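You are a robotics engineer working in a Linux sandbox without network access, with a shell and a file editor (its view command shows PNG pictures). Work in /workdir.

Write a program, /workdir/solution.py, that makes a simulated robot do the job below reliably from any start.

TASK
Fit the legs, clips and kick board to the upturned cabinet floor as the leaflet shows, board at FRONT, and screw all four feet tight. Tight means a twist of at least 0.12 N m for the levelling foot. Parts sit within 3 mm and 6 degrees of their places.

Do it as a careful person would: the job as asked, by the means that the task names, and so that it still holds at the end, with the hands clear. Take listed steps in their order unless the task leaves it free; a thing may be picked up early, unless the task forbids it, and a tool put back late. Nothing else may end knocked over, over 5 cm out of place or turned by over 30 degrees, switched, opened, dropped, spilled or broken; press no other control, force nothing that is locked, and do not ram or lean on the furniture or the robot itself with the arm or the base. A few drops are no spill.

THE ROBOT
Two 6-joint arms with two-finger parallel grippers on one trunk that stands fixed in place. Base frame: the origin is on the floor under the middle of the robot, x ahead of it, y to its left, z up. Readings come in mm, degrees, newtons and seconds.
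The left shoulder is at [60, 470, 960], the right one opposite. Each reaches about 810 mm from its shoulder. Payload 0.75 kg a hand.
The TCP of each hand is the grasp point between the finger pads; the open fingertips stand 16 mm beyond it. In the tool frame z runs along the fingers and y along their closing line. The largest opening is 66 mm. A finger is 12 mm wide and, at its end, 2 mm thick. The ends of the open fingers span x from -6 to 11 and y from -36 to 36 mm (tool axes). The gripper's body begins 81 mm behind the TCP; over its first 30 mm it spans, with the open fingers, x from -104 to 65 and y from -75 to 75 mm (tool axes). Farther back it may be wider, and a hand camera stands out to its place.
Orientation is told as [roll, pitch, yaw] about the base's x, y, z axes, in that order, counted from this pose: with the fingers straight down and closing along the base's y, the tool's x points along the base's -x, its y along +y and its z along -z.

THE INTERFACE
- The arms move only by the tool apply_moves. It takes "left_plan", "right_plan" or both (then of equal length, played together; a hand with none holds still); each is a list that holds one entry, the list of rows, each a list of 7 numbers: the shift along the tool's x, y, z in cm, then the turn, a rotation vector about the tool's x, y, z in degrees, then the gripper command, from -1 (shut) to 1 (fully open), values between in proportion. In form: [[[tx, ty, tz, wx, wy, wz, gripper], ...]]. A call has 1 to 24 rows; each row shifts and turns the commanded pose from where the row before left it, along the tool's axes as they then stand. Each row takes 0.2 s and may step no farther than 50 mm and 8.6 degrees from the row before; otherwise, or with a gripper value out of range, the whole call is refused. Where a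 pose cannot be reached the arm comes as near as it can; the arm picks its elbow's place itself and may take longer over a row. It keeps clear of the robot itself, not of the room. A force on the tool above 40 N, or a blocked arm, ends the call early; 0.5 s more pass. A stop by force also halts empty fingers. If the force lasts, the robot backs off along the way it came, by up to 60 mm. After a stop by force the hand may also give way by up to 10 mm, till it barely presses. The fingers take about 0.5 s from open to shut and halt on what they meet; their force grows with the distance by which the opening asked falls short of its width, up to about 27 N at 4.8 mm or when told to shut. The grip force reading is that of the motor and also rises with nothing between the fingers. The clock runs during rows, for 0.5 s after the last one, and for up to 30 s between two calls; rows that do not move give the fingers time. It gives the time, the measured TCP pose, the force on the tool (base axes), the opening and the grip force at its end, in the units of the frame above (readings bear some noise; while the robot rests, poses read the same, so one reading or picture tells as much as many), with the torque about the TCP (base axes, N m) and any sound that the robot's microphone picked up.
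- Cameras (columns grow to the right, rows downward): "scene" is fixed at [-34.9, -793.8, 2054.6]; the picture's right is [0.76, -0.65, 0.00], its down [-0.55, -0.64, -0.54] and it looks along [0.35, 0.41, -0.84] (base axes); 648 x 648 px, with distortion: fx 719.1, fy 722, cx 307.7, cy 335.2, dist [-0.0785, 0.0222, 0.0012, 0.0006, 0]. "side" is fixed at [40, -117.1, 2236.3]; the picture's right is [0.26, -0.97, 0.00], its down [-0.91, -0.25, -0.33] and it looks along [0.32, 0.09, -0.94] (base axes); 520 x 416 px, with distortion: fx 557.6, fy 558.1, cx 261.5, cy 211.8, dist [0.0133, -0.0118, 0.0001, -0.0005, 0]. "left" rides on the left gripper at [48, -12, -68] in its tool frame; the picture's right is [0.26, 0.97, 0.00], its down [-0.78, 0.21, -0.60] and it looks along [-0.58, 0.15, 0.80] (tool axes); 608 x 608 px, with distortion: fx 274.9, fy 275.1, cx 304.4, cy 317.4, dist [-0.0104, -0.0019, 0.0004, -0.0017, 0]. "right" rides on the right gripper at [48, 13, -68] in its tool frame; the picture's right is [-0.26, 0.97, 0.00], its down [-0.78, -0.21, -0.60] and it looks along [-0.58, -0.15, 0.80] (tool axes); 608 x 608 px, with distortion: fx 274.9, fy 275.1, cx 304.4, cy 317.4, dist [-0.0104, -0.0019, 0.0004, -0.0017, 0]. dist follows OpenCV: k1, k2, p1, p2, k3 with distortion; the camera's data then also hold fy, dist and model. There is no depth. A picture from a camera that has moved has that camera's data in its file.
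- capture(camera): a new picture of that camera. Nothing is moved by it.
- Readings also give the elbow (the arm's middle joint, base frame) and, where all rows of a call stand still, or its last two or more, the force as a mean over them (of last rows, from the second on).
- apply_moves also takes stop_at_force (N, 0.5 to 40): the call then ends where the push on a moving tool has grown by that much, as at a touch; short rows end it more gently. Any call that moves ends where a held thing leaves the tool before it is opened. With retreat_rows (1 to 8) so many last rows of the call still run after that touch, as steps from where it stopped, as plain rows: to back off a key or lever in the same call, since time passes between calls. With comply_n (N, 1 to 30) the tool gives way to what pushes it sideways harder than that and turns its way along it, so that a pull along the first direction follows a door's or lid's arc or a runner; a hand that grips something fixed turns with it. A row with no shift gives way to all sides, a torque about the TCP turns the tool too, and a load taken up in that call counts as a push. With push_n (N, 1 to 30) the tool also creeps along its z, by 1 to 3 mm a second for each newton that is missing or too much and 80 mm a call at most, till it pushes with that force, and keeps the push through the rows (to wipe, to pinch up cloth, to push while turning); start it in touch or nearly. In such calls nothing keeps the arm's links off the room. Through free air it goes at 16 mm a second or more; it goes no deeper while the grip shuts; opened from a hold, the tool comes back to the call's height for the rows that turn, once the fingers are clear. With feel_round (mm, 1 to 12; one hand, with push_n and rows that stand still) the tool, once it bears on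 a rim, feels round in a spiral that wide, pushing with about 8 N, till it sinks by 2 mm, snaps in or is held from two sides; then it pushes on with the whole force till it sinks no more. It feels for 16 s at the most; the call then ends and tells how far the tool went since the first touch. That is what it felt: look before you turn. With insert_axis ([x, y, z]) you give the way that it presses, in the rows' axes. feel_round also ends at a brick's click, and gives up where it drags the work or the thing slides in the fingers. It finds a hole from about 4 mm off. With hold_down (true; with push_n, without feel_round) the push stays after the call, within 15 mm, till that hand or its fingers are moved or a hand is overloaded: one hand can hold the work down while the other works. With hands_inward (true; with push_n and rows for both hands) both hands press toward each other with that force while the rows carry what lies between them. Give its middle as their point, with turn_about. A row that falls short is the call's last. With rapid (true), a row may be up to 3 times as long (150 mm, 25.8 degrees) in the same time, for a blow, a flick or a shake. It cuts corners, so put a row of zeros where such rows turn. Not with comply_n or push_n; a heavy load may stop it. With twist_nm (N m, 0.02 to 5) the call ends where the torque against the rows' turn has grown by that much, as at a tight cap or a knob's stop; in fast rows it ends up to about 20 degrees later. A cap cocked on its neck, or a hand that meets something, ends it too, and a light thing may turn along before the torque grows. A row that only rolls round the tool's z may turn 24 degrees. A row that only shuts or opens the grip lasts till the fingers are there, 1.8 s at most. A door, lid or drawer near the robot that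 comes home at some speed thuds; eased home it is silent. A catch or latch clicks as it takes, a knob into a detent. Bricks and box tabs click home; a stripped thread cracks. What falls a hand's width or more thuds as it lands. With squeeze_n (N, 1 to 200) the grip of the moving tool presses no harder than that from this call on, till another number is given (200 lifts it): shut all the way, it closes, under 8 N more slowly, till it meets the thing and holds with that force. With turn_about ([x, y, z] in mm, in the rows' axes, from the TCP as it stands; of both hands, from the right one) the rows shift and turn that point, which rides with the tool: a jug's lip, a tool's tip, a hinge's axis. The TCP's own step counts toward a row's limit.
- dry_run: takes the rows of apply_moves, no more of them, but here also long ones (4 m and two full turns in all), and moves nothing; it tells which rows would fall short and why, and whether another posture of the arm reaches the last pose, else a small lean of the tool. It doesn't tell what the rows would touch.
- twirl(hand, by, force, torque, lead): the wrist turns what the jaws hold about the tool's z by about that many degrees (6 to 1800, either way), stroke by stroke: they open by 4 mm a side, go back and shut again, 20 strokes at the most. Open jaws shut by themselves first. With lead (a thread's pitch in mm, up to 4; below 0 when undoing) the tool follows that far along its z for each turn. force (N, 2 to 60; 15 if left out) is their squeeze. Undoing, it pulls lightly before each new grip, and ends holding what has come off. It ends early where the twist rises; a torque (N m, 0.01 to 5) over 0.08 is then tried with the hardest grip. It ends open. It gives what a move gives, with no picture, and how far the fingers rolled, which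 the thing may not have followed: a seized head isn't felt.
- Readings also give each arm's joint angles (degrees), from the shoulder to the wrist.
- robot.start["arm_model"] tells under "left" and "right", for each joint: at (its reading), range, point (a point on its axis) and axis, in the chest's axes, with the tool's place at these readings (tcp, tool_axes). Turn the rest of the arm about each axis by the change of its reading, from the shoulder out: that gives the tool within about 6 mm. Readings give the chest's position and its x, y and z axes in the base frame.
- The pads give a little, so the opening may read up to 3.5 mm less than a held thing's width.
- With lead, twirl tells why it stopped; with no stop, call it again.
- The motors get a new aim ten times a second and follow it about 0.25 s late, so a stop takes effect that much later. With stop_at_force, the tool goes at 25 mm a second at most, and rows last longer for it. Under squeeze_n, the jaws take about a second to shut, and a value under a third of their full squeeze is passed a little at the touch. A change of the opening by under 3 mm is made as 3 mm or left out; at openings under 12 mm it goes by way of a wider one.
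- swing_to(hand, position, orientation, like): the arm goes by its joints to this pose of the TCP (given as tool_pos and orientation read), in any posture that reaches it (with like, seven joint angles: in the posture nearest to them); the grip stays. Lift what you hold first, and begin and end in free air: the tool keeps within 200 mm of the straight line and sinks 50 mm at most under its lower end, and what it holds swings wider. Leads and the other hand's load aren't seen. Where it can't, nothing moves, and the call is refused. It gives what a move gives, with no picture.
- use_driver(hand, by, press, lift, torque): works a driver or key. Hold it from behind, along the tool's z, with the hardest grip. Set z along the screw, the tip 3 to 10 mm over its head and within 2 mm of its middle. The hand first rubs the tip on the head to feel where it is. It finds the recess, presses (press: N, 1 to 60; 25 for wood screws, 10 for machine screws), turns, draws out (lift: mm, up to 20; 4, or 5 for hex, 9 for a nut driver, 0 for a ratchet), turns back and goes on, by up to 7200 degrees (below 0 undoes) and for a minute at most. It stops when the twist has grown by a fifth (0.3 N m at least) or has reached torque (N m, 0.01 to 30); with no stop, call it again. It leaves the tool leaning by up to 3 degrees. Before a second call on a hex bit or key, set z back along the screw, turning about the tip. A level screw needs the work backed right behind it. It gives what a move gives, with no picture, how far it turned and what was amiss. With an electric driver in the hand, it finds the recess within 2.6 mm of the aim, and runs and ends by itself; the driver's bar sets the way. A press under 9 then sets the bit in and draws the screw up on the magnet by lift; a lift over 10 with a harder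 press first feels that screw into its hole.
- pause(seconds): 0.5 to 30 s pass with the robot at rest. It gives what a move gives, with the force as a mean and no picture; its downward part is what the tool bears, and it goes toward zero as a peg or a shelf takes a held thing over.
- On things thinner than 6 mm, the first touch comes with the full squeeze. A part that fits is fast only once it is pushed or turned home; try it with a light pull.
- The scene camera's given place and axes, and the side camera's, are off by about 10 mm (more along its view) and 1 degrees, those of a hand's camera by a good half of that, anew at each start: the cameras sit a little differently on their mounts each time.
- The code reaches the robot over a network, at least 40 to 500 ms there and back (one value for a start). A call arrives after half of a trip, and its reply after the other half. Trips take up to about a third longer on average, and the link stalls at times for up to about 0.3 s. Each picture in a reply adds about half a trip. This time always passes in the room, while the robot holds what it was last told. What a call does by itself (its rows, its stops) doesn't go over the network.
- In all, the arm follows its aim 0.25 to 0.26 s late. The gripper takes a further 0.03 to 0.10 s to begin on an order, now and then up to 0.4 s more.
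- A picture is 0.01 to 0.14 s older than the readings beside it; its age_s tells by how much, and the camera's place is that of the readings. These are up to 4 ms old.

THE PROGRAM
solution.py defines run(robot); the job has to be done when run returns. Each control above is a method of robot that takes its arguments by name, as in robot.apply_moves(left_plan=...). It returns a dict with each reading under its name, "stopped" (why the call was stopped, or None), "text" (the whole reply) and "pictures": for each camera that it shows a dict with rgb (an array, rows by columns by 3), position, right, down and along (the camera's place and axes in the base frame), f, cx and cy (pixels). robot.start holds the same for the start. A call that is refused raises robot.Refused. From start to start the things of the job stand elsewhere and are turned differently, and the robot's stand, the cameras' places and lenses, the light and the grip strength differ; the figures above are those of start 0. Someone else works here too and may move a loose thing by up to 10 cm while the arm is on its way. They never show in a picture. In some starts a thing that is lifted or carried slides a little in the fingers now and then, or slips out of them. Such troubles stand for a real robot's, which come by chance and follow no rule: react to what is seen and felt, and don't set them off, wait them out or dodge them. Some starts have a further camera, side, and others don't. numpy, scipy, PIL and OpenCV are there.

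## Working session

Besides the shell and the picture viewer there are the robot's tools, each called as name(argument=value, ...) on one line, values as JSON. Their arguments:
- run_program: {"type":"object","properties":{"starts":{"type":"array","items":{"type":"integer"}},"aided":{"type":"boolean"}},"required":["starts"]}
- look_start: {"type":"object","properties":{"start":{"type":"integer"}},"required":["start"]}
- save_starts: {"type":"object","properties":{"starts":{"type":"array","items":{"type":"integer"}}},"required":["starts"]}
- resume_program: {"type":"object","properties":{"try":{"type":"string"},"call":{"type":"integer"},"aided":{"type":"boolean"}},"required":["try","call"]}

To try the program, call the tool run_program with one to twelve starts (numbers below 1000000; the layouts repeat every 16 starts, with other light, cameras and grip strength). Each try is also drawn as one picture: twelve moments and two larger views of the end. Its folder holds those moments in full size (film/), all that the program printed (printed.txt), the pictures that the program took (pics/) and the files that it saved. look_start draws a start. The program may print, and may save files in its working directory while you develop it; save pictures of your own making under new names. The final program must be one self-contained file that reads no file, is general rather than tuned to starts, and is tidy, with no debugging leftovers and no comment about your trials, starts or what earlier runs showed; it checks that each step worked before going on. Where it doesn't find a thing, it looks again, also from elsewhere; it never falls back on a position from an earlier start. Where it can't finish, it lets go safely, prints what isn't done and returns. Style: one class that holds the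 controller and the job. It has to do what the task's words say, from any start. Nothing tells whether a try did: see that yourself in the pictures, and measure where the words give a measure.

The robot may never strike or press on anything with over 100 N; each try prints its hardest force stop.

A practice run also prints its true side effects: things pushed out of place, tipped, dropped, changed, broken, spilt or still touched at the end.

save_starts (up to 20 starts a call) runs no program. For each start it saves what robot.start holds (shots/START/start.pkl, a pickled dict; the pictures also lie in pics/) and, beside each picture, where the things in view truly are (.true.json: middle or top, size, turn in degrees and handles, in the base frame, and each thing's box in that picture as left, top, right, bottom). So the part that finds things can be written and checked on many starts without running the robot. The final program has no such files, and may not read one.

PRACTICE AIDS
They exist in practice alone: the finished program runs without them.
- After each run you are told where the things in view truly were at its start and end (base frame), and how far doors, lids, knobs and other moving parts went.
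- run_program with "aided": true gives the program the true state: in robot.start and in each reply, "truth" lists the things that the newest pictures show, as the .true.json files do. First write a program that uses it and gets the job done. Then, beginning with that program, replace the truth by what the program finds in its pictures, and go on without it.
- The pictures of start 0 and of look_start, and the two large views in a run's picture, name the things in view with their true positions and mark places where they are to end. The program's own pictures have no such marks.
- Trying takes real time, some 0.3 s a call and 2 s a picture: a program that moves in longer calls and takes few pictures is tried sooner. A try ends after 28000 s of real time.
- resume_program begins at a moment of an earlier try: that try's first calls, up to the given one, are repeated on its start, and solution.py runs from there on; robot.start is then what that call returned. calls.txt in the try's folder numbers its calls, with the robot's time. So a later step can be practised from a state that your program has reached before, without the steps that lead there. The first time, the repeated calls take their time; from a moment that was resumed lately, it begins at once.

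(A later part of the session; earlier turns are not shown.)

```bash
cd /workdir; cat src/30_pictures* src/32_seeds* src/35_routes*
```

```text
# ---------------------------------------------------------------- pictures

def read_picture(picture):
    u, _, vt = np.linalg.svd(np.array([picture['right'], picture['down'], picture['along']]).T)
    rgb = np.asarray(picture['rgb'], np.float32)
    return Record(image=cv2.GaussianBlur(rgb, (0, 0), 0.7), slopes={},
                  focal=np.array([picture['f'], picture.get('fy', picture['f'])]),
                  centre=np.array([picture['cx'], picture['cy']]),
                  dist=np.array(picture.get('dist', np.zeros(5)), float),
                  told=pose(picture['position'], u @ vt), hidden=np.zeros(rgb.shape[:2], np.uint8))


def project(view, points):
    """Pixels of points that are given in the camera's frame."""
    depth = np.maximum(points[..., 2], 1e-3)
    x, y = np.clip(points[..., 0] / depth, -3, 3), np.clip(points[..., 1] / depth, -3, 3)
    k1, k2, p1, p2, k3 = view.dist
    r = np.minimum(x * x + y * y, 3)
    gain = 1 + r * (k1 + r * (k2 + r * k3))
    return np.stack([x * gain + 2 * p1 * x * y + p2 * (r + 2 * x * x),
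                     y * gain + 2 * p2 * x * y + p1 * (r + 2 * y * y)], -1) * view.focal + view.centre


def rays_of(view, pixels):
    rays = np.concatenate([(pixels - view.centre) / view.focal, np.ones_like(pixels[..., :1])], -1)
    for _ in range(3):
        rays[..., :2] += (pixels - project(view, rays)) / view.focal
    return rays


def sample(image, pixels):
    flat = pixels.reshape(-1, 2).astype(np.float32)
    grid = np.resize(flat, (len(flat) // 1024 + 1, 1024, 2))
    out = cv2.remap(image, grid, None, cv2.INTER_LINEAR, borderMode=cv2.BORDER_REPLICATE)
    return out.reshape(-1, *image.shape[2:])[:len(flat)].reshape(pixels.shape[:-1] + image.shape[2:])


def in_sight(view, pixels, margin=3):
    rows, columns = view.hidden.shape
    u, v = np.round(pixels[..., 0]).astype(int), np.round(pixels[..., 1]).astype(int)
    return ((u >= margin) & (u < columns - margin) & (v >= margin) & (v < rows - margin)
            & (view.hidden[np.clip(v, 0, rows - 1), np.clip(u, 0, columns - 1)] == 0))


def hide_fingers(view, mount, opening):
    for side in (1, -1):
        far, near, far_back, near_back = project(view, apply(inv(mount), (np.array(
            [TIP_FAR, TIP_NEAR, TIP_FAR + 30 * EDGE_FAR, TIP_NEAR + 30 * EDGE_NEAR + (1.5, 1, 0)])
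            + (0, opening / 2, 0)) * (1, side, 1)))
        wedge = [far, near, near + 2000 * unit(near_back - near), far + 2000 * unit(far_back - far)]
        cv2.fillPoly(view.hidden, [np.round(wedge).astype(np.int32)], 1)
    view.hidden = cv2.dilate(view.hidden, np.ones((9, 9), np.uint8))


def cast(scene, rays):
    """Depth, face and index of what each ray meets; a scene lists (kind, pose in the camera).

    A glossy top that is seen at a flat angle may mirror the light, so its colour is vague.
    """
    depth = np.full(len(rays), np.inf)
    face, index = np.full(len(rays), 2 * MATERIALS.index('other')), np.full(len(rays), -1)
    for i, (kind, T) in enumerate(scene):
        origin, turned = inv(T)[:3, 3], rays @ T[:3, :3]
        for solid in SHAPES[kind]:
            t = hit(solid, origin, turned)
            nearer = t < depth
            on_top = origin[2] + t[nearer] * turned[nearer, 2] > solid.lit - 1e-4
            glare = on_top & (-unit(turned[nearer])[:, 2] < GLARE.get(MATERIALS[solid.material], 0))
            depth[nearer], index[nearer] = t[nearer], i
            face[nearer] = np.where(glare, 2 * VAGUE, 2 * solid.material + on_top)
    return depth, face, index


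def normals_of(view, T, points, directions):
    pixels = project(view, apply(T, points))
    along = unit(project(view, apply(T, points + 0.1 * directions)) - pixels)
    return pixels, np.c_[-along[:, 1], along[:, 0]]


def contour(view, scene, i):
    """The visible edges of the scene's i-th thing at which the colour changes."""
    kind, T = scene[i]
    parts = [edges(solid, inv(T)[:3, 3]) for solid in SHAPES[kind]]
    points, directions = (np.vstack(column) for column in zip(*parts))
    own = np.concatenate([np.full(len(p), s.material) for (p, _), s in zip(parts, SHAPES[kind])])
    pixels, normals = normals_of(view, T, points, directions)
    depth = apply(T, points)[:, 2]
    keep = (depth > 15) & in_sight(view, pixels)
    points, pixels, normals, depth, own = (a[keep] for a in (points, pixels, normals, depth, own))
    beside = np.vstack([pixels + step * normals for step in (-0.05, 0.05, -2, 2)])
    reach, face, index = (a.reshape(4, -1) for a in cast(scene, rays_of(view, beside)))
    mine = (index[:2] == i) & (face[:2] // 2 == own) & (np.abs(reach[:2] - depth) < 3)
    weights = CONTRAST[face[2], face[3]]
    keep = (mine.any(0) & (reach[:2].min(0) > depth - 3) & (face // 2 != VAGUE).all(0)
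            & ((weights * CONTRAST[face[0], face[1]]).sum(1) > 0.05)
            & ((face[:2] // 2 == face[2:] // 2) & (index[:2] == index[2:])).all(0))
    return Record(points=points[keep], normals=normals[keep], weights=weights[keep])


def seek(view, pixels, normals, weights, reach):
    """Offset of the best fitting edge along each normal, and its strength (0 where none is)."""
    steps = np.arange(-reach - 2, reach + 2.01, 0.5)
    line = pixels[:, None] + steps[:, None] * normals[:, None]
    along = (normals[:, ::-1] * (1, -1))[:, None]
    colour = sum(sample(view.image, line + k * along) for k in (-1.2, 0, 1.2)) / 3
    level = np.log(colour + 10)
    expected = np.maximum(np.einsum('nsk,nk->ns', level[:, 6:] - level[:, :-6], weights), 0)
    sharpness = np.linalg.norm(colour[:, 4:-2] - colour[:, 2:-4], axis=2)
    score = np.sqrt(expected) * sharpness * in_sight(view, line[:, 3:-3], 1)
    steps = steps[3:-3]
    n = np.arange(len(pixels))
    k = 1 + np.argmax((score * np.exp(-0.5 * (steps / reach) ** 2))[:, 1:-1], 1)
    before, peak, after = (score[n, k + j] for j in (-1, 0, 1))
    shift = np.clip(0.5 * (before - after) / np.minimum(before - 2 * peak + after, -1e-6), -1, 1)
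    return steps[k] + 0.5 * shift, np.where(peak > 0.9 * np.maximum(before, after), expected[n, k], 0)


def edge_support(view, points, normals, weights, blur):
    """For each of many placings of a contour's points: how well the picture's edges match it."""
    if blur not in view.slopes:
        smooth = np.log(cv2.GaussianBlur(view.image, (0, 0), blur) + 10)
        view.slopes[blur] = [cv2.Sobel(smooth, cv2.CV_32F, *d) * (blur / 8) for d in ((1, 0), (0, 1))]
    pixels = project(view, points)
    gx, gy = ((sample(g, pixels) * weights).sum(-1) for g in view.slopes[blur])
    across = gx * normals[:, 0] + gy * normals[:, 1]
    match = across * np.abs(across) / (gx * gx + gy * gy + 0.035 ** 2)
    return (match * in_sight(view, pixels)).mean(-1)


def thinned(outline, count):
    pick = np.linspace(0, len(outline.points) - 1, min(count, len(outline.points))).astype(int)
    return outline.points[pick], outline.normals[pick], outline.weights[pick]


def align(view, T, outline, spread, blurs=(4, 4, 3, 3, 2, 2, 1.5, 1.5)):
    """Random search for the twist after pose T, of about that covariance, that fits the picture."""
    points, normals, weights = thinned(outline, 160)
    rng = np.random.default_rng(0)
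    mean = best = np.zeros(6)
    for blur in blurs:
        tries = np.vstack([best, rng.multivariate_normal(mean, spread, 400, check_valid='ignore')])
        turns = Rotation.from_rotvec(tries[:, 3:], degrees=True).as_matrix()
        moved = apply(T, points @ turns.transpose(0, 2, 1) + tries[:, None, :3])
        support = edge_support(view, moved, normals, weights, blur)
        elite = tries[np.argsort(-support)[:20]]
        best, mean, spread = elite[0], elite.mean(0), 0.2 * spread + 0.8 * np.cov(elite.T)
    return best, support.max()


def edge_rows(view, T, outline, reach):
    """Misses (pixels) of a contour at pose T, their weights, and their change with each point."""
    points = apply(T, outline.points)
    pixels = project(view, points)
    offset, strength = seek(view, pixels, outline.normals, outline.weights, reach)
    slope = np.stack([((project(view, points + 0.01 * e) - pixels) * outline.normals).sum(1) / 0.01
                      for e in np.eye(3)], 1)
    weight = np.minimum(strength / 0.15, 1) / (1 + (offset / (0.3 * reach)) ** 2)
    fits = (strength > 0.05) & (np.abs(offset) < np.clip(0.45 * view.focal[0] / points[:, 2], 1.3, 2))
    return Record(miss=-offset, weight=weight, points=points, slope=slope, fits=fits)


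def twist_rows(rows, frame):
    """Change of the misses with a twist of a frame (its pose in the camera) that carries them."""
    slope = rows.slope @ frame[:3, :3]
    return np.c_[slope, np.radians(np.cross(apply(inv(frame), rows.points), slope))]


def calibrate_mount(views, shut, told_mount):
    """The hand camera's true pose on the tool, and how well it fits the fingers in the views.

    The first view differs from the one with shut fingers only where fingers are or were.
    """
    points, directions, inward = finger_edges(views[0].opening)
    pixels, normals = normals_of(views[0], inv(told_mount), points, directions)
    into = project(views[0], apply(inv(told_mount), points + 0.1 * inward)) - pixels
    normals *= -np.sign((into * normals).sum(1))[:, None]
    outline = Record(points=points, normals=normals, weights=np.full(points.shape, 1 / 3))
    ratio = np.log(views[0].image + 10) - np.log(shut.image + 10)
    changed = np.minimum(np.linalg.norm(ratio - np.median(ratio[:150], (0, 1)), axis=2), 0.4)
    shifts = np.mgrid[-15:15.1:0.8, -15:15.1:0.8, -28:28.1:1.6].reshape(3, -1).T
    pixels = project(views[0], apply(inv(told_mount), points[::3]) - shifts[:, None])
    score = sum(-np.sign(k) * sample(changed, pixels + k * normals[::3]).mean(1) for k in (-6, -2, 2, 6))
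    error = np.r_[shifts[np.argmax(score)], 0, 0, 0]
    prior = 1 / np.array([5, 5, 10, 0.3, 0.3, 0.3]) ** 2
    for reach in (5, 4, 3, 3, 2, 2):
        found = [edge_rows(view, inv(told_mount @ twist(error)), outline, reach) for view in views]
        J = -np.vstack([twist_rows(rows, np.eye(4)) for rows in found])
        weight = np.concatenate([rows.weight for rows in found]) / len(views)
        miss = np.concatenate([rows.miss for rows in found])
        error -= np.linalg.solve(J.T @ (J * weight[:, None]) + np.diag(prior),
                                 J.T @ (weight * miss) + prior * error)
    return told_mount @ twist(error), np.mean([rows.fits for rows in found])


# ---------------------------------------------------------------- where to try a part in a picture

# How a material's lightness, greenness and redness differ from the table's, and by how much they vary.
TONES = dict(table=((0, 0, 0), (0.5, 0.045, 0.2)), black=((-1.0, -0.1, 0), (0.7, 0.14, 0.35)),
             grey=((-0.25, -0.12, -0.07), (0.55, 0.07, 0.22)), panel=((0, -0.05, 0.48), (0.6, 0.12, 0.27)),
             oak=((-0.25, -0.1, 0.6), (0.8, 0.16, 0.42)), red=((-0.3, -0.38, 0.8), (0.9, 0.24, 0.55)),
             blue=((-0.3, -0.2, -0.8), (0.9, 0.25, 0.5)))
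UNSEEN, CELL = np.float32(0.3), 3.0
GRID = np.moveaxis(np.mgrid[200:900:CELL, -700:700:CELL], 0, -1)


def ring(radius, heights, count=12, centre=(0, 0)):
    a = np.linspace(0, 2 * np.pi, count, endpoint=False)
    return np.vstack([np.c_[centre + radius * np.c_[np.cos(a), np.sin(a)], z + 0 * a] for z in heights])


# Of each kind: the turns to try, and groups of its points that should look like a material
# (weight above zero) or should not.
PROBES = {
    'panel': (range(0, 360, 4), [
        ('panel', 0.4, block((-118, -15, 40, 120), (-135, -55, 55, 135), [18])),
        ('black', 0.4, np.vstack([ring(20, [22], 6, socket) for socket in SOCKETS.values()])),
        ('blue', 0.2, ring(3, [18], 3, (-86, 0))),
        ('panel', -0.3, np.vstack([block([-160], (-100, 0, 100), [18]), block((-90, 0, 90), (-165, 165), [18])]))]),
    'board': (range(0, 180, 2), [
        ('oak', 0.5, block((-4, 4), np.linspace(-100, 100, 5), (40, 70, 100))),
        ('oak', 0.4, block((-4, 4), (-141, -132, 132, 141), (40, 100))),
        ('panel', 0.25, block((-26, 26), (-70, -55, 55, 70), [8])),
        ('oak', -0.3, block((-14, 14), np.linspace(-138, 138, 7), [100])),
        ('oak', -0.4, block([0], (-160, -151, 151, 160), (40, 100))),
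        ('panel', -0.25, block((-26, 26), (-95, -82, 82, 95), [8]))]),
    'leg': ([0], [('black', 1.0, np.vstack([ring(18, [18]), ring(12, (35, 55)), ring(9, [78], 8)])),
                  ('black', -0.5, np.vstack([ring(28, [18]), ring(22, [55]), ring(19, [86])]))]),
    'foot': ([0], [('grey', 1.0, np.vstack([ring(21, [33]), ring(10, [33], 6), ring(14, [14], 6)])),
                   ('grey', -0.5, ring(33, [33], 16))]),
    'clip': ([0], [('red', 1.0, ring(18.5, (5, 12), 16)),
                   ('red', -0.5, np.vstack([ring(28, [7]), ring(5, [7], 6)]))]),
}


# The turns about its own axis among which a part's edges decide.
SPINS = dict(board=(0, 180), leg=range(0, 90, 5), clip=range(0, 360, 8))


def on_grid(view, camera, image, z, unseen):
    """The image as it lies on a level plane."""
    points = apply(inv(camera), np.dstack([GRID, z + 0 * GRID[..., 0]]))
    pixels = project(view, points)
    return np.where((points[..., 2] > 20) & in_sight(view, pixels), sample(image, pixels), unseen)


def likenesses(view, camera):
    """For each material, how much each pixel looks like it; the table is the greenest wide patch."""
    red, green, blue = np.moveaxis(np.log(view.image + 10), -1, 0)
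    tone = np.dstack([(red + green + blue) / 3, green - (red + blue) / 2, red - blue])
    patch = np.stack([on_grid(view, camera, tone[..., k].copy(), TABLE_Z, np.nan)[40:160:3, 110:360:3].ravel()
                      for k in range(3)], 1)
    patch = patch[(np.abs(patch[:, 2]) < 0.3) & (patch[:, 1] > 0.02)]
    table = np.median(patch[patch[:, 1] >= np.median(patch[:, 1])], 0) if len(patch) else (4.87, 0.11, 0)
    return {material: (1 / (1 + (((tone - table - middle) / spread) ** 2).sum(2) ** 3)).astype(np.float32)
            for material, (middle, spread) in TONES.items()}


def covered(view, scene):
    """The pixels at which the scene's things stand."""
    rows, columns = view.hidden.shape
    pixels = np.moveaxis(np.mgrid[2:rows:4, 2:columns:4][::-1], 0, -1).astype(float)
    index = cast(scene, rays_of(view, pixels.reshape(-1, 2)))[2].reshape(pixels.shape[:2])
    return cv2.resize((index >= 0).astype(np.uint8), (columns, rows), interpolation=cv2.INTER_NEAREST) > 0


def seeds(view, camera, likeness, kind, floor):
    """The upright poses at which the colours look most like such a thing; floor holds the grid's heights."""
    yaws, groups = PROBES[kind]
    layers = {(material, z): on_grid(view, camera, likeness[material], floor + z, UNSEEN)
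              for material, _, points in groups for z in np.unique(points[:, 2])}
    best, turn = np.zeros(floor.shape, np.float32), np.zeros(floor.shape)
    for yaw in yaws:
        score = sum(np.float32(weight / len(points)) * sum(
            np.roll(layers[material, z], (-round(x / CELL), -round(y / CELL)), (0, 1))
            for x, y, z in points @ rot_z(yaw).T) for material, weight, points in groups)
        best, turn = np.maximum(best, score), np.where(score > best, yaw, turn)
    peaks = np.argwhere((best == cv2.dilate(best, np.ones((15, 15)))) & (best > 0.42))
    return [upright((*GRID[i, j], floor[i, j]), turn[i, j])
            for i, j in sorted(peaks, key=lambda peak: -best[tuple(peak)])]


# ---------------------------------------------------------------- routes

DETOUR = 5.0


def crowding(room):
    return ((9 / room.clip(0.5)) ** 2 - (9 / 40) ** 2).sum(0)


def cheapest_route(costs):
    """From the cost of each hold at each place (start, goal, others): the least cost of up to
    three carries, the hold of the first one, and the places at which the thing is set down."""
    to_go, routes, options = costs[1], [[]] * costs.shape[1], []
    for _ in range(3):
        hold = np.argmin(costs[0] + to_go)
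        options.append((costs[0, hold] + to_go[hold], hold, routes[hold]))
        onward = np.argmin(costs + to_go, 1)
        total = costs + (costs + to_go).min(1)[:, None] + DETOUR
        total[:2] = np.inf
        to_go, routes = total.min(0), [[k] + routes[onward[k]] for k in np.argmin(total, 0)]
    return min(options, key=lambda option: option[0])
```

```bash
cd /workdir; cat src/60_seeing* src/70_planning*
```

```text
    # ------------------------------------------------------------ seeing

    def capture(self, arm):
        view = read_picture(self.robot.capture(camera=arm.side)['pictures'][arm.side])
        view.read, view.opening = view.told @ inv(arm.told_mount), self.width(arm)
        return view

    def camera(self, arm):
        return self.pose_of(arm) @ arm.mount

    def scene(self, arm, things=None):
        back = inv(self.camera(arm))
        return [(thing.kind, back @ self.pose_of(thing)) for thing in (self.things if things is None else things)]

    def outline(self, arm, view, thing):
        """The thing's pose in the camera and its visible edges."""
        others = [other for other in self.things if other is not thing]
        scene = self.scene(arm, [thing] + others) + [('table', inv(self.camera(arm)) @ pose((0, 0, TABLE_Z)))]
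        return scene[0][1], contour(view, scene, 0)

    def correct(self, arm, view, chosen):
        """Moves all poses until the outlines of the chosen things fit, and notes how well they do."""
        size = len(self.covariance)
        change, spread, visible = np.zeros(size), self.covariance, []
        for thing in chosen:
            T, outline = self.outline(arm, view, thing)
            thing.points = 0
            if len(outline.points) < FEW_POINTS:
                continue
            J, E = twist_rows(edge_rows(view, T, outline, 1), T), self.errors_between(thing, arm)
            visible.append(Record(thing=thing, errors=E))
            S = E @ spread @ E.T
            if np.mean((J @ S * J).sum(1)) > 1.5 ** 2:
                step, support = align(view, T, outline, 2 * S)
                if support > 0.25:
                    A = 30 * J.T @ J / len(J)
                    gain = spread @ E.T @ np.linalg.solve(np.eye(6) + A @ S, A)
                    self.nudge(gain @ step)
                    change, spread = change + gain @ step, spread - gain @ E @ spread
        for k, reach in enumerate((4, 4, 3, 2.5, 2.5, 2.5)):
            information, pull = np.zeros((size, size)), np.zeros(size)
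            for item, (_, T) in zip(visible, self.scene(arm, [item.thing for item in visible])):
                if k % 3 == 0:
                    item.outline, item.thing.points = self.outline(arm, view, item.thing)[1], 0
                if len(item.outline.points) >= FEW_POINTS:
                    rows, E = edge_rows(view, T, item.outline, reach), item.errors
                    J = twist_rows(rows, T)
                    weighted = J.T * rows.weight * EDGE_WEIGHT
                    limit = np.linalg.inv(np.eye(6) + weighted @ J * SHAPE_SPREAD ** 2)
                    information += E.T @ limit @ weighted @ J @ E
                    pull -= E.T @ limit @ weighted @ rows.miss
                    item.thing.share, item.thing.points = rows.fits.mean(), len(J)
            spread = np.linalg.solve(np.eye(size) + self.covariance @ information, self.covariance)
            step = spread @ (pull + information @ change) - change
            self.nudge(step)
            change += step
        self.covariance = (spread + spread.T) / 2

    def fit(self, arm, view):
        """Corrects the filter by a picture, leaving out the things that don't fit it."""
        before, chosen, poor = self.snapshot(), self.things, []
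        while True:
            self.correct(arm, view, chosen)
            worse = [(thing, thing.share, thing.points) for thing in chosen if self.missed(thing)]
            if not worse:
                return
            chosen, poor = [thing for thing in chosen if self.seen(thing)], poor + worse
            self.restore(before)
            for thing in self.things:
                thing.points = 0
            for thing, share, points in poor:
                thing.share, thing.points = share, points

    def seen(self, thing):
        return thing.points > 0 and thing.share >= POOR_FIT

    def missed(self, thing):
        return thing.points > 0 and thing.share < POOR_FIT

    def merit(self, arm, view, thing):
        """Edge points that fit count for a pose, and those that don't count against it."""
        T, outline = self.outline(arm, view, thing)
        return (edge_rows(view, T, outline, 2.5).fits - 0.6).sum() if len(outline.points) else 0.0

    def best_turn(self, arm, view, thing):
        """Adds up, look by look, how well a part's edges fit at each turn about its own axis;
        gives the turn at which they fit clearly better, else 0."""
        start, angles, votes = thing.local, SPINS[thing.kind], thing.votes
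        for k, angle in enumerate(angles):
            thing.local = start @ upright((0, 0, 0), angle)
            votes[k] += self.merit(arm, view, thing)
        thing.local = start
        votes[:] = np.maximum(votes - votes.max(), -15)
        return wrapped(angles[np.argmax(votes)], PARTS[thing.kind].period) if votes[0] < -2 else 0

    def floor(self):
        """The height of the table or the panel at each cell of the grid."""
        height = np.full(GRID.shape[:2], TABLE_Z)
        for panel in self.all_of('panel'):
            local = apply(inv(self.pose_of(panel)), np.dstack([GRID, height]))
            height[(np.abs(local[..., :2]) < BOUNDS['panel'].high[:2]).all(2)] += PANEL_TOP
        return height

    def try_seed(self, arm, view, kind, T):
        """Adds a thing near pose T if its outline fits the picture there; a first board has a rest."""
        before, board = self.snapshot(), kind == 'board'
        thing = self.new_thing(kind, inv(self.pose_of(arm)) @ T, (3, 7 if board else 3, 3, 5, 5, 4), arm)
        self.loosen(thing, (0, 0, 25, 0, 0, 0), facing(T[:3, 3], self.camera(arm)[:3, 3]))
        self.reparent(thing, None)
        self.constrain(thing, lambda U: (U[2, 3] - T[2, 3], U[2, 0], U[2, 1]), (6 if board else 0.05, 0.001, 0.001))
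        new = [thing]
        if board and not self.all_of('rest'):
            new.append(self.new_thing('rest', pose((0, 0, -REST_HEIGHT)), (1, 2, 0.1, 0, 0, 0.5), thing))
            self.reparent(new[1], None)
            self.constrain(new[1], lambda U: [U[2, 3] - TABLE_Z], [0.1])
        prior = self.snapshot()
        self.correct(arm, view, new)
        turn = kind in SPINS and thing.points and thing.share > 0.25 and self.best_turn(arm, view, thing)
        if turn:
            turn += wrapped(yaw_of(thing.local) - yaw_of(T))
            self.restore(prior)
            self.turn(thing, turn)
            self.correct(arm, view, new)
        log('    seed', kind, T[:2, 3], thing.share, thing.points)
        if thing.points >= 50 and thing.share > GOOD_FIT:
            return thing
        self.restore(before)

    def find(self, arm, view, kinds):
        """Looks for more things of these kinds; each takes the place of one that was missed."""
        likeness = likenesses(view, self.camera(arm))
        self.bare |= on_grid(view, self.camera(arm), likeness['table'], TABLE_Z, 0) > 0.7
        for kind in kinds:
            known = [thing for thing in self.things if thing.doubt == 0 and thing.kind != 'panel']
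            scene = self.scene(arm, known) + [('leaflet', T @ LEAFLET) for _, T in self.scene(arm, self.all_of('panel'))]
            if kind == 'board':
                scene += self.scene(arm, self.all_of('panel'))
            mask = covered(view, scene) & (kind != 'panel')
            masked = {material: np.where(mask, UNSEEN, image) for material, image in likeness.items()}
            floor = np.full(GRID.shape[:2], TABLE_Z) if kind in ('panel', 'board') else self.floor()
            for T in seeds(view, self.camera(arm), masked, kind, floor)[:COUNTS[kind] + 2]:
                if sum(thing.doubt == 0 for thing in self.all_of(kind)) >= COUNTS[kind] + (COUNTS[kind] > 1):
                    break
                if kind == 'panel' or self.may_stand(kind, T):
                    thing = self.try_seed(arm, view, kind, raised(T, REST_HEIGHT * (kind == 'board')))
                    if thing:
                        self.welcome(thing)

    def may_stand(self, kind, T):
        """Whether a part can be there: within reach, and not inside another one."""
        middle = apply(T, [(0, 0, 12)])
        return (min(np.linalg.norm(middle - arm.shoulder) for arm in self.arms) < 850
                and all(gaps(thing.kind, self.pose_of(thing), middle)[0] > 8
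                        for thing in self.things if thing.doubt == 0 and thing.kind != 'rest'))

    def welcome(self, thing):
        """Lets a newly found thing replace the nearest one of its kind that was missed."""
        T = self.pose_of(thing)
        rivals = sorted(((np.linalg.norm(self.pose_of(other)[:2, 3] - T[:2, 3]), k, other)
                         for k, other in enumerate(self.all_of(thing.kind)) if other.doubt and not other.fitted))
        if rivals and (rivals[0][0] < 30 or len(self.all_of(thing.kind)) > COUNTS[thing.kind]):
            for child in self.things:
                if child.parent is rivals[0][2]:
                    child.parent = thing
            self.forget(rivals[0][2])

    def reconsider(self, arm, view, prior, thing, gain, change):
        """Fits the picture anew after a change to the prior, which stays if the thing gains that much."""
        unchanged, merit = self.snapshot(), self.merit(arm, view, thing)
        self.restore(prior)
        change()
        changed = self.snapshot()
        self.fit(arm, view)
        log('    again', thing.kind, gain, merit, self.merit(arm, view, thing), thing.share)
        if self.seen(thing) and thing.share > 0.55 and self.merit(arm, view, thing) > merit + gain:
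            return changed
        self.restore(unchanged)
        return prior

    def study(self, arm, view, search=()):
        """Takes in a picture: follows the things that moved a little and looks for those that are gone."""
        self.moved_to(arm, view.read)
        hide_fingers(view, arm.mount, view.opening)
        loose = [thing for thing in self.things if not thing.fitted]
        for thing in loose:
            self.loosen(thing, *((HELD, self.pose_of(arm)) if thing is arm.held else (AT_REST,)))
        prior = self.snapshot()
        self.fit(arm, view)
        for thing in loose:
            sure = thing.kind != 'leg' and (thing is arm.held or thing.share > 0.85)
            if thing.kind in SPINS and thing.points and not sure:
                turn = self.best_turn(arm, view, thing)
                if turn:
                    prior = self.reconsider(arm, view, prior, thing, -1, lambda: self.turn(thing, turn))
            if thing.points >= 40 and thing.share < GOOD_FIT:
                moved = (SLID, self.pose_of(arm)) if thing is arm.held else (PUSHED,)
                prior = self.reconsider(arm, view, prior, thing, 0.15 * thing.points, lambda: self.loosen(thing, *moved))
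        for thing in self.things:
            if self.seen(thing):
                thing.doubt = 0
            elif thing.points >= 40:
                thing.doubt, self.lost_at = thing.doubt + 1, self.pose_of(thing)[:2, 3]
        gone = {thing.kind for thing in loose if thing.doubt and thing.points and thing is not arm.held}
        kinds = [kind for kind in COUNTS if kind in gone or kind in search]
        if kinds:
            self.find(arm, view, kinds)

    def look(self, arm, search=()):
        view = self.capture(arm)
        self.study(arm, view, search)
        return view
    # ------------------------------------------------------------ planning

    def obstacles(self, without=None):
        return ([(thing.kind, self.pose_of(thing)) for thing in self.things if thing is not without]
                + [('table', pose((0, 0, TABLE_Z)))]
                + [('leaflet', self.pose_of(panel) @ LEAFLET) for panel in self.all_of('panel')])

    def room(self, arm, tools, opening, obstacles, load=()):
        """The gaps that the hand and the points of its load leave to each obstacle at each pose."""
        points = np.vstack([hand_points(opening), np.reshape(load, (-1, 3))])
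        cloud = (points @ tools[:, :3, :3].transpose(0, 2, 1) + tools[:, None, :3, 3]).reshape(-1, 3)
        return np.array([gaps(kind, T, cloud).reshape(len(tools), -1).min(1) for kind, T in obstacles])

    def strain(self, arm, tools, tilt):
        """A cost for each tool pose: of nearing the joints' limits, of a twisted wrist, of another tilt."""
        fingers = tools[:, :3, 2]
        wrists = tools[:, :3, 3] - HAND * fingers - arm.shoulder - arm.errors[:3]
        span = np.linalg.norm(wrists, axis=1)
        corner = (span ** 2 + UPPER_ARM ** 2 - FOREARM ** 2) / (2 * span * UPPER_ARM)
        lean = np.degrees(np.arccos(wrists[:, 2] / span) - np.arccos(corner.clip(-1, 1))) - ELBOW_OFFSET
        spare = np.minimum(REACH - span, 4 * (JOINT_HIGH[1] - lean + arm.errors[[4, 9]].sum()))
        heading = np.cross(tools[:, :3, 1], (0, 0, 1))
        twisted = np.degrees(np.arccos((heading * unit(wrists * (1, 1, 0))).sum(1).clip(-1, 1)))
        tilted = np.degrees(np.arccos(-fingers[:, 2].clip(-1, 1)))
        cost = 4 * np.exp(-spare.clip(0) / 8) + (twisted / 50) ** 2 + ((tilted - tilt) / 20) ** 2
        return np.where((spare > 0) & (twisted < 150), cost, np.inf)

    def within_limits(self, arm, T):
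        q = inverse(arm.shoulder, T)[2:]
        return (q > JOINT_LOW[2:]).all() and (q < JOINT_HIGH[2:]).all()

    def grip_costs(self, arm, thing, T, rough=False):
        """The cost of each grip on the thing at pose T; a rough one leaves the surroundings out."""
        part = PARTS[thing.kind]
        tools = T @ part.grips.poses
        cost = self.strain(arm, tools.reshape(-1, 4, 4), part.tilt).reshape(len(tools), -1) + part.grips.extra
        usable = cost < 14
        cost[~usable] = np.inf
        if usable.any() and not rough:
            room = self.room(arm, tools[usable], part.opening, self.obstacles(thing))
            own = self.room(arm, tools[usable], part.opening, [(thing.kind, T)])[0]
            fine = (room.min(0) > 3) & (own > 3) & [self.within_limits(arm, tool) for tool in tools[usable]]
            cost[usable] += np.where(fine, crowding(room), np.inf)
        return cost

    def family_costs(self, thing, T, rough=False):
        """For both arms, the least cost among grips that differ only by a turn that doesn't show."""
        alike = 360 // PARTS[thing.kind].period
        return np.array([self.grip_costs(arm, thing, T, rough).reshape(alike, -1).min(0) for arm in self.arms])

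    def table(self):
        """The outline of the table as far as it was seen bare."""
        bare = cv2.morphologyEx(self.bare, cv2.MORPH_OPEN, np.ones((7, 7), np.uint8))
        count, labels = cv2.connectedComponents(cv2.dilate(bare, np.ones((9, 9), np.uint8)))
        widest = np.argmax(np.bincount(labels[bare > 0], minlength=count))
        corners = apply(self.pose_of(self.panel), block((-130, 130), (-145, 145), [0]))[:, :2]
        return cv2.convexHull(np.vstack([GRID[(labels == widest) & (bare > 0)], corners]).astype(np.float32))

    def spots(self, kind):
        """Poses on the panel and on the table at which such a thing would stand firmly."""
        panel, table = self.pose_of(self.panel), self.table()
        base = [(0, -50, 0), (0, 50, 0)] if kind == 'board' else [(0, 0, 0)]
        for x in range(-205, 120, 20):
            for y in range(-340, 341, 20):
                for yaw in PARTS[kind].yaws:
                    spot = upright((x, y, 0), yaw)
                    if (np.abs(apply(spot, base)) <= (118 if kind == 'board' else 108, 125, 0)).all():
                        yield panel @ raised(spot, PANEL_TOP)
                    elif all(cv2.pointPolygonTest(table, p[:2].tolist(), True) > 22 for p in apply(panel @ spot, base)):
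                        yield panel @ spot

    def is_free(self, thing, T):
        hull = apply(T, HULLS[thing.kind].clip((-np.inf, -np.inf, 8)))
        return all(gaps(kind, other, hull).min() > 6 for kind, other in self.obstacles(thing))

    def plan_route(self, thing, goal):
        """The first carry on the thing's best way to the goal, which may lead over spots between."""
        places = [self.pose_of(thing), goal]
        costs = np.array([self.family_costs(thing, T) for T in places])
        costs[1] += np.resize(8.0 * PARTS[thing.kind].grips.blind, costs.shape[2])
        if costs.sum(0).min() > DETOUR + 2 * costs.min((1, 2)).sum():
            places += list(self.spots(thing.kind))
            costs = np.array(list(costs) + [self.family_costs(thing, T, True) + 1.5 for T in places[2:]])
        costs, checked = costs.reshape(len(places), -1), {0, 1}
        while True:
            cost, hold, route = cheapest_route(costs)
            if cost == np.inf:
                return Record(cost=cost)
            if checked.issuperset(route):
                break
            k = next(k for k in route if k not in checked)
            costs[k] = self.family_costs(thing, places[k]).ravel() if self.is_free(thing, places[k]) else np.inf
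            checked.add(k)
        side, family = divmod(hold, costs.shape[1] // 2)
        own = self.grip_costs(self.arms[side], thing, places[0]).reshape(-1, costs.shape[1] // 2)
        grip = PARTS[thing.kind].grips.poses.reshape(len(own), -1, 4, 4)[np.argmin(own[:, family]), family]
        return Record(cost=cost, arm=self.arms[side], grip=grip, spot=places[route[0]] if route else None)

    def hold_costs(self, arm, places):
        """The cost of bringing the thing in the hand to each of these poses."""
        part, tools = PARTS[arm.held.kind], np.array(places) @ inv(arm.held.local)
        cost = self.strain(arm, tools, np.degrees(np.arccos(-tools[0, 2, 2])))
        usable = np.isfinite(cost)
        if usable.any():
            room = self.room(arm, tools[usable], part.opening, self.obstacles(arm.held))
            fine = (room.min(0) > 1) & [self.within_limits(arm, tool) for tool in tools[usable]]
            cost[usable] += np.where(fine, crowding(room), np.inf)
        return cost

    def best_like(self, arm, place):
        """Of the poses on the panel that look like this one, the best for the thing in the hand."""
        alike = [place @ upright((0, 0, 0), turn) for turn in range(0, 360, PARTS[arm.held.kind].period)]
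        cost = self.hold_costs(arm, self.pose_of(self.panel) @ np.array(alike))
        log('   like', cost.min())
        return alike[np.argmin(cost)] if cost.min() < 30 else None

    def plan_view(self, point, things):
        """The arm and its pose from which most is seen of these things around a point."""
        best, view = Record(cost=np.inf), read_picture(self.robot.start['pictures']['left'])
        hide_fingers(view, self.arms[0].mount, FULL_OPENING)
        for arm in self.arms:
            bearing = np.degrees(np.arctan2(*(point - arm.shoulder)[1::-1]))
            tools = np.array([hand_pose(point, bearing + turn, tilt) @ pose((-12, 0, -distance))
                              for turn in (-60, -30, 0, 30, 60) for tilt in (0, 15, 30, 45) for distance in (75, 115)])
            room = self.room(arm, tools, FULL_OPENING, self.obstacles())
            costs = np.where(room.min(0) > 12, self.strain(arm, tools, 20), np.inf) + arm.parked
            for cost, tool in zip(costs[costs < 6], tools[costs < 6]):
                back = inv(tool @ arm.mount)
                scene = [(thing.kind, back @ self.pose_of(thing)) for thing in things + self.things]
                cost += sum(400 / (10 + len(contour(view, scene, i).points)) for i in range(len(things)))
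                if cost < best.cost:
                    best = Record(cost=cost, arm=arm, tool=tool)
        return best

    def plan_strokes(self, foot):
        """The arm, its grip on the foot and the widest good range of headings for turning it."""
        axis = upright(apply(self.pose_of(self.panel), (*foot.local[:2, 3], FOOT_END)))
        best = Record(cost=np.inf)
        for arm in self.arms:
            costs = self.grip_costs(arm, foot, axis)
            for span in range(2, 15):
                windows = np.array([np.roll(costs, k, 0) for k in range(span + 1)])
                total = (windows.max(0) + windows.mean(0)) / 2 + 45 / span
                first, variant = np.unravel_index(np.argmin(total), total.shape)
                if total[first, variant] < best.cost:
                    best = Record(cost=total[first, variant], arm=arm, first=10 * first, span=10 * span,
                                  grip=PARTS['foot'].grips.poses[0, variant])
        return best

    def travel(self, arm, goal, opening=None):
        """Goes up, across at the lowest height that clears everything, and down to the goal."""
        start, obstacles = self.pose_of(arm), self.obstacles(arm.held)
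        load = apply(arm.held.local, HULLS[arm.held.kind]) if arm.held else ()
        for height in np.arange(min(start[2, 3], goal[2, 3]), TABLE_Z + 330, 15).tolist() + [TABLE_Z + 330]:
            up, over = (raised(T, max(0, height - T[2, 3])) for T in (start, goal))
            corner = self.joints_for(arm, up)
            across = self.arc(arm, corner, self.joints_for(arm, over))
            tools = np.array([self.true_tool(arm, q) for q in [corner] + across])
            if self.room(arm, tools, FULL_OPENING, obstacles, load).min() > 22:
                break
        rise = self.line(arm, start, up) + [corner] if up[2, 3] > start[2, 3] else []
        sink = [across[-1]] + self.line(arm, over, goal) if over[2, 3] > goal[2, 3] else []
        self.follow(arm, rise + across + sink, opening)
```

```bash
cd /workdir; cat src/80_handling*; cat dev/wrap.py dev/rec.py
```

```text
    # ------------------------------------------------------------ finding the parts

    def park(self, arm):
        if not arm.parked:
            self.travel(arm, hand_pose((260, 450 * arm.outward, 1040), 0, 0))
            arm.parked = True

    def use(self, arm):
        for other in self.arms:
            if other is not arm:
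                self.park(other)

    def view_from(self, arm, position, heading, tilt):
        self.use(arm)
        self.travel(arm, hand_pose(np.multiply(position, (1, arm.outward, 1)), heading * arm.outward, tilt),
                    FULL_OPENING)
        return self.capture(arm)

    def lacking(self):
        return [kind for kind, count in COUNTS.items()
                if sum(thing.fitted or not thing.doubt for thing in self.all_of(kind)) < count]

    def survey(self):
        """Finds where each hand's camera truly sits, and what is on the table."""
        for arm in self.arms:
            self.take_over(arm)
        for arm in self.arms:
            views = [self.view_from(arm, *SURVEY[0])]
            self.set_fingers(arm, 0)
            shut = self.capture(arm)
            self.set_fingers(arm, FULL_OPENING)
            views += [self.view_from(arm, *place) for place in SURVEY[1:]]
            arm.mount, share = calibrate_mount(views, shut, arm.told_mount)
            log('mount', arm.side, untwist(inv(arm.told_mount) @ arm.mount), share)
            for view in views:
                self.study(arm, view, self.lacking() or ['clip'])
            self.moved_to(arm, self.read_pose(arm.side))

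    def search(self, needed):
        """Looks for lacking parts, first where one was last seen; everywhere if a needed one is lacking."""
        def remoteness(arm, place):
            return np.linalg.norm(np.multiply(place[0][:2], (1, arm.outward)) + (30, 0) - self.lost_at) + 60 * arm.parked

        places = sorted(((arm, place) for arm in self.arms for place in SEARCH), key=lambda pair: remoteness(*pair))
        for k, (arm, place) in enumerate(places):
            if not self.lacking() or k >= 4 and not set(needed) & set(self.lacking()):
                return
            log('search', self.lacking())
            self.study(arm, self.view_from(arm, *place), self.lacking())

    # ------------------------------------------------------------ handling the parts

    def approach(self, arm, thing, grip):
        """Looks at the thing from above its grip; False if it isn't as the plan took it to be."""
        part, planned = PARTS[thing.kind], self.pose_of(thing)
        self.use(arm)
        self.travel(arm, raised(planned @ grip, part.hover), part.opening)
        self.look(arm, ('leg', 'foot', 'clip'))
        if not self.seen(thing) or thing.share < 0.5 or not any(thing is other for other in self.things):
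            self.forget(thing)
            raise Setback(f'a {thing.kind} is not where it was')
        change, tool = untwist(inv(planned) @ self.pose_of(thing)), self.pose_of(thing) @ grip
        room = self.room(arm, tool[None], part.opening, self.obstacles(thing)).min()
        log('   approach', change, room)
        return np.linalg.norm(change[:3]) < 12 and abs(change[5]) < 8 and room > 1.5

    def pick(self, arm, thing, grip):
        """Takes the thing from above its grip and lifts it a little."""
        part, hand = PARTS[thing.kind], inv(self.pose_of(thing) @ grip)
        self.settle(arm, raised(inv(hand), part.hover), 2.5, 8, 2)
        self.sink(arm, raised(inv(hand), 5))
        self.look(arm)
        if self.missed(thing):
            raise Setback(f'a {thing.kind} is not between the fingers')
        if thing.kind == 'leg':
            grip = upright((0, 0, 0), yaw_of(hand @ self.pose_of(thing) @ grip)) @ grip
        self.settle(arm, self.pose_of(thing) @ grip, 1.0, 1.5)
        self.set_fingers(arm, 0, squeeze_n=200)
        log('   width', self.width(arm), self.reading[arm.side + '_grasp_force'])
        if not part.widths[0] < self.width(arm) < part.widths[1]:
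            raise Setback(f'the fingers did not close on a {thing.kind}')
        self.reparent(thing, arm)
        self.loosen(thing, (0.4, 2, 0.4, 1, 1, 1), self.pose_of(arm))
        ends = [(0, y, grip[2, 3]) for y in ((-40, 40) if thing.kind == 'board' else [0])]
        self.constrain(thing, lambda T: apply(T, ends)[:, 1], [0.4] * len(ends))
        arm.held, thing.fitted = thing, False
        self.rise(arm, 12)
        self.look(arm)

    def tool_at(self, arm, place, height):
        """The tool's pose at which the thing in the hand is this high over a place on the panel."""
        return raised(self.pose_of(self.panel) @ place, height) @ inv(arm.held.local)

    def carry(self, arm, place, height):
        self.check_reach(arm, self.tool_at(arm, place, 0))
        self.travel(arm, self.tool_at(arm, place, height))
        self.look(arm)

    def release(self, arm, height=30):
        thing = arm.held
        self.reparent(thing, self.panel)
        arm.held = None
        self.set_fingers(arm, PARTS[thing.kind].opening)
        self.loosen(thing, (0.7, 0.7, 1, 2, 2, 1.5))
        self.loosen(self.panel, (0.5, 0.5, 0, 0, 0, 0.2))
        self.rise(arm, height)

    def set_down(self, arm, spot):
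        """Stands the thing in the hand at a spot that is given on the panel."""
        thing = arm.held
        self.carry(arm, spot, 20)
        self.settle(arm, self.tool_at(arm, spot, 8), 2, 4)
        if all(self.press(arm, self.tool_at(arm, spot, 0), push) > 2.5 for push in (1, 5)):
            raise Setback(f'a {thing.kind} does not come down')
        self.release(arm)
        self.constrain(thing, lambda T: (T[2, 3] - spot[2, 3], T[2, 0], T[2, 1]), (0.1, 0.002, 0.002))
        if spot[2, 3] < PANEL_TOP / 2:
            self.reparent(thing, None)
        self.look(arm)

    def put_aside(self, arm):
        """Stands the thing in the hand at the nearest good spot."""
        spots = list(self.spots(arm.held.kind))
        spots += [upright(spot[:3, 3], yaw_of(self.pose_of(arm.held))) for spot in spots[::len(PARTS[arm.held.kind].yaws)]]
        here = self.pose_of(arm.held)[:3, 3]
        cost = self.hold_costs(arm, spots) + [np.linalg.norm(spot[:3, 3] - here) / 60 for spot in spots]
        for k in np.argsort(cost)[:np.isfinite(cost).sum()]:
            if self.is_free(arm.held, spots[k]):
                return self.set_down(arm, inv(self.pose_of(self.panel)) @ spots[k])
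        raise Setback(f'there is no room for a {arm.held.kind}')

    def choose(self, kind, goal):
        """The loose part of this kind that is easiest to bring to the goal, with its first carry."""
        def effort(thing):
            here, there = (self.family_costs(thing, T) for T in (self.pose_of(thing), goal))
            return min((here + there).min(), here.min() + min(there.min(), 100) + 2 * DETOUR)

        for thing in sorted((thing for thing in self.all_of(kind) if not (thing.fitted or thing.doubt)), key=effort):
            plan = self.plan_route(thing, goal)
            if plan.cost < np.inf:
                return thing, plan
        raise Setback(f'no {kind} can be brought to its place')

    def fetch(self, step):
        """Gets a part into a hand that can put it in; gives that arm and the pose to bring it to."""
        for _ in range(8):
            thing, plan = self.choose(step.kind, self.pose_of(self.panel) @ step.place)
            log('plan', step.name, self.pose_of(thing)[:3, 3], plan.arm.side, plan.cost, 'tilt', np.degrees(np.arccos(-plan.grip[2, 2])), 'z', plan.grip[2, 3], None if plan.spot is None else untwist(inv(self.pose_of(self.panel)) @ plan.spot))
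            place = step.place if plan.spot is None else inv(self.pose_of(self.panel)) @ plan.spot
            if self.approach(plan.arm, thing, plan.grip):
                self.pick(plan.arm, thing, plan.grip)
                place = self.best_like(plan.arm, place)
                if place is None:
                    self.put_aside(plan.arm)
                elif plan.spot is None:
                    return plan.arm, place
                else:
                    self.set_down(plan.arm, place)
        raise Setback(f'no {step.kind} came to hand')

    def lower(self, arm, place, top):
        """Lowers the thing in the hand past a height at which it may catch; gives the pose it went to."""
        part = PARTS[arm.held.kind]
        for k, (x, y, turn) in enumerate(retry for retry in RETRIES if part.wiggle or not retry[2]):
            change = upright((1.7 * x, 1.7 * y, 0), part.wiggle * turn)
            self.shift(arm, self.tool_at(arm, place @ change, top + 7), 10, free=k == 0)
            self.look(arm)
            self.settle(arm, self.tool_at(arm, place @ change, top + 5), 0.6, 2.5, 0.5 if arm.held.kind == 'board' else 1)
            if any(self.press(arm, self.tool_at(arm, place @ change, top - 8), push) < 4 for push in (1, 6)):
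                return place @ upright((0, 0, 0), part.wiggle * turn)
            self.set_fingers(arm, 0)
            self.loosen(self.panel, (0.5, 0.5, 0, 0, 0, 0.2))
            self.loosen(arm.held, (0.3, 0.1, 0.3, 0.3, 1, 0.3), self.pose_of(arm))
        raise Setback(f'a {arm.held.kind} does not go in')

    def in_place(self, step, thing):
        """Whether the thing was last seen in the step's place; if so, it counts as fitted there."""
        if not any(thing is other for other in self.things) or thing.doubt:
            return False
        if thing.parent is not self.panel:
            self.reparent(thing, self.panel)
        place = step.place @ upright((0, 0, 0), yaw_of(inv(step.place) @ thing.local) * (step.kind in ('leg', 'foot')))
        error, (sideways, upward, angle) = untwist(inv(place) @ thing.local), PARTS[step.kind].limits
        log('   offset', step.name, error, thing.share, thing.points)
        thing.fitted = (np.linalg.norm(error[:2]) < sideways and error[2] < upward and np.linalg.norm(error[3:]) < angle)
        if thing.fitted:
            self.constrain(thing, lambda T: untwist(inv(place) @ T), SEATED[step.kind])
        return thing.fitted

    def inspect(self, steps):
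        """Takes a fresh look at the parts of these steps around each clip among them, and opens
        again the steps whose parts are out of place."""
        for step in steps:
            step.thing.fitted = False
            self.loosen(step.thing, DISTURBED[step.kind])
        for clip in [step for step in steps if step.kind == 'clip']:
            things = [step.thing for step in steps if step is clip or step.kind != 'clip']
            plan = self.plan_view(apply(self.pose_of(self.panel) @ clip.place, (-EYE, 0, 14)), things)
            log('inspect', plan.arm.side, plan.cost)
            self.use(plan.arm)
            self.travel(plan.arm, plan.tool, FULL_OPENING)
            self.look(plan.arm)
        for step in steps:
            if not self.in_place(step, step.thing):
                step.thing, step.done = None, False

    def put_in(self, step):
        arm, place = self.fetch(step)
        thing, part = arm.held, PARTS[step.kind]
        checkpoint(self, 'held ' + step.name)
        self.carry(arm, place, part.catches[0] + 20)
        for top in part.catches:
            place = self.lower(arm, place, top)
        if self.miss(arm, self.tool_at(arm, place, 0))[1] > 14:
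            self.sink(arm, self.tool_at(arm, place, 8))
        if all(self.press(arm, self.tool_at(arm, place, 0), push) > part.slack for push in (part.push, 12)):
            raise Setback(f'a {step.kind} does not come down to its seat')
        self.set_fingers(arm, 0)
        self.release(arm)
        step.thing = thing
        if step.kind == 'board':
            self.inspect([other for other in self.steps if other.kind in ('clip', 'board')])
        else:
            self.loosen(thing, (0, 0, part.slack / 2, 0, 0, 0))
            self.look(arm)
            step.thing = thing if self.in_place(step, thing) else None
        if step.thing is None:
            raise Setback(f'the {step.name} does not sit right')

    def screw(self, step):
        """Turns a foot down in strokes, with a squeeze that lets the pads slip once it is tight."""
        foot, plan = step.thing, self.plan_strokes(step.thing)
        if plan.cost == np.inf:
            raise Setback(f'no hand can turn the {step.name}')
        arm = plan.arm
        log('strokes', arm.side, plan.cost, plan.first, plan.span, 'tilt', np.degrees(np.arccos(-plan.grip[2, 2])))

        def tool(turned, sunk=0.0):
            return raised(upright(self.pose_of(foot)[:3, 3], plan.first - turned) @ plan.grip, -sunk)

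        def stroke(start, end, sinking):
            return [self.joints_for(arm, tool(angle, sinking * (0.7 + PITCH * angle / 360)))
                    for angle in np.linspace(start, end, int(abs(end - start) / 7) + 2)[1:]]

        self.use(arm)
        self.travel(arm, raised(tool(0), 30), FULL_OPENING)
        self.look(arm)
        self.settle(arm, raised(tool(0), 30), 2.5, 8, 2)
        self.sink(arm, raised(tool(0), 3))
        self.look(arm)
        turned, at_end, stops = 0, 0, 0
        while turned < 2200:
            if self.missed(foot):
                break
            self.settle(arm, tool(0), 1.5, 1.8, 3)
            self.set_fingers(arm, 0, squeeze_n=SQUEEZE + min(at_end // 150, 3))
            log('   width', self.width(arm), self.reading[arm.side + '_grasp_force'])
            if not PARTS['foot'].widths[0] < self.width(arm) < PARTS['foot'].widths[1]:
                break
            stopped = 'torque grew' in self.follow(arm, stroke(0, plan.span, 1), free=False, twist_nm=TIGHT)
            angle = -wrapped(yaw_of(self.pose_of(arm) @ inv(tool(0))))
            log('   stroke', angle, np.array(self.miss(arm, tool(angle))), self.width(arm), self.reading[arm.side + '_force'], self.reading[arm.side + '_ft_torque'])
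            self.follow(arm, stroke(angle, 0, 0), FULL_OPENING)
            foot.local = raised(foot.local, -np.clip(foot.local[2, 3] - FOOT_END, 0, PITCH * angle / 360))
            self.loosen(foot, (0.1, 0.1, 0.6, 0.1, 0.1, 0))
            self.loosen(self.panel, (0.4, 0.4, 0, 0, 0, 0.3))
            self.look(arm)
            turned += max(angle, 30)
            down = foot.local[2, 3] < FOOT_END + 1.2
            log('   foot', turned, foot.local[:3, 3], foot.share, stopped, at_end)
            if down and (stopped or at_end > 400):
                self.rise(arm, 30)
                return
            at_end = at_end + angle if down else 0
        raise Setback(f'the {step.name} does not come tight')

    # ------------------------------------------------------------ the job

    def recover(self):
        """Frees both hands after a setback."""
        for arm in self.arms:
            if arm.held:
                self.put_aside(arm)
            elif not arm.parked:
                self.set_fingers(arm, max(arm.opening, min(self.width(arm) + 20, FULL_OPENING)))
                self.rise(arm, max(0, TABLE_Z + 150 - self.pose_of(arm)[2, 3]))

    def do(self, step):
        self.recover() if step.failures else None
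        self.search(('panel', step.kind))
        if not self.all_of('panel'):
            raise Setback('the panel is not found')
        if step.thing is None:
            self.put_in(step)
            checkpoint(self, step.name)
        if step.kind == 'foot':
            self.screw(step)
            checkpoint(self, 'tight ' + step.name)
        step.done = True

    def work(self):
        if not self.things:
            self.survey()
            checkpoint(self, 'surveyed')
        while not all(step.done for step in self.steps):
            step = next(step for step in self.steps if not step.done)
            try:
                self.do(step)
            except Setback as setback:
                step.failures += 1
                log('SETBACK', setback)
                if step.failures > 3:
                    return
        for arm in self.arms:
            self.park(arm)

# ---- development: logging, checkpoints, drawings
import gzip
LOG = open('debug.txt', 'w'); R = None; MOVES = []
def log(*a):
    print(f'[{R.n}]' if R else '', *[round(float(x), 2) if isinstance(x, (float, np.floating)) else x for x in a], file=LOG, flush=True)
def record(arm, start, path, sense, free):
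    MOVES.append(dict(n=R.n, side=arm.side, start=start.copy(), path=np.array(path), sense=sense.copy(), free=free, q=arm.q.copy(),
                      trim=arm.trim.copy(), held=arm.held.kind if arm.held else None))
exec(open('/workdir/dev/draw.py').read())
def state_of(f): return {k: v for k, v in f.__dict__.items() if k != 'robot'}
_study = Fitter.study; _capture = Fitter.capture
def capture(self, arm):
    v = _capture(self, arm); v.n = R.n; return v
def study(self, arm, view, search=()):
    os.makedirs('st', exist_ok=True)
    with gzip.open(f'st/{view.n:04d}.pkl.gz', 'wb', 1) as o: pickle.dump((state_of(self), arm.side, view.read, view.opening, list(search)), o)
    t0 = time.process_time(); _study(self, arm, view, search)
    log('  look', view.n, arm.side, f'{time.process_time() - t0:.1f}s', ' '.join(f'{t.kind[:2]}{i}{"H" if t is arm.held else ""}:{t.share:.2f}/{t.points}{"?" * t.doubt}' for i, t in enumerate(self.things) if t.points or t.doubt))
    if arm.held: log('       in hand', untwist(arm.held.local))
    cv2.imwrite(f'st/fit_{view.n:04d}_0.jpg', drawn(self, arm, view, 1.5, str(view.n))[:800], [1, 88])
Fitter.study = study; Fitter.capture = capture
def checkpoint(f, name):
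    name = name.replace(' ', '_')
    pickle.dump((R.n, state_of(f)), open(f'cp_{R.n:04d}_{name}.pkl', 'wb')); log('CHECKPOINT', name, 'call', R.n, 'time', f.reading['time'])
    R.save(); pickle.dump(MOVES, open('moves.pkl', 'wb'))
def begin(robot):
    global R
    R = Recorder(robot)
    if robot.start['time'] > 0.5:
        f = Fitter.__new__(Fitter); R.n, d = pickle.load(open(open('/workdir/resume.txt').read().strip(), 'rb')); f.__dict__.update(d); f.robot = R
        log('resumed', f.reading['time'], robot.start['time'])
    else:
        f = Fitter(R)
    return f
def run(robot):
    f = begin(robot)
    try:
        f.work()
    except Exception:
        log(traceback.format_exc()); print(traceback.format_exc()[-600:])
    finally:
        R.save(); pickle.dump(MOVES, open('moves.pkl', 'wb'))
        print('calls', R.n, 'time', f.reading['time'], 'undone', [s.name for s in f.steps if not s.done], 'failures', sum(s.failures for s in f.steps))


# ======================================================================== development only
import pickle, time, traceback, sys, os
np.set_printoptions(precision=2, suppress=True, linewidth=200)


class Recorder:
    """Passes calls on to the robot and keeps the replies (without pixels)."""
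    def __init__(s, robot):
        s.r = robot; s.Refused = robot.Refused; s.start = robot.start; s.n = 0
        s.log = [dict(name='start', args={}, reply=s.strip(robot.start))]
        s.truth = robot.start.get('truth')
    def strip(s, r):
        r = dict(r); r['pictures'] = {c: {k: v for k, v in p.items() if k != 'rgb'} for c, p in r.get('pictures', {}).items()}
        return r
    def __getattr__(s, name):
        def call(**k):
            s.n += 1
            try: r = getattr(s.r, name)(**k)
            except s.Refused as e:
                log('!! refused', name, e); s.log.append(dict(name=name, args=k, refused=str(e))); raise
            s.log.append(dict(name=name, args=k, reply=s.strip(r)))
            if r.get('truth'): s.truth = r['truth']
            if r.get('stopped'): log('!! stopped:', r['stopped'])
            for key in r:
                if 'reach' in key or 'sound' in key or 'heard' in key: log('!!', key, r[key])
            return r
        return call
    def save(s): pickle.dump(s.log, open('log.pkl', 'wb'))
```

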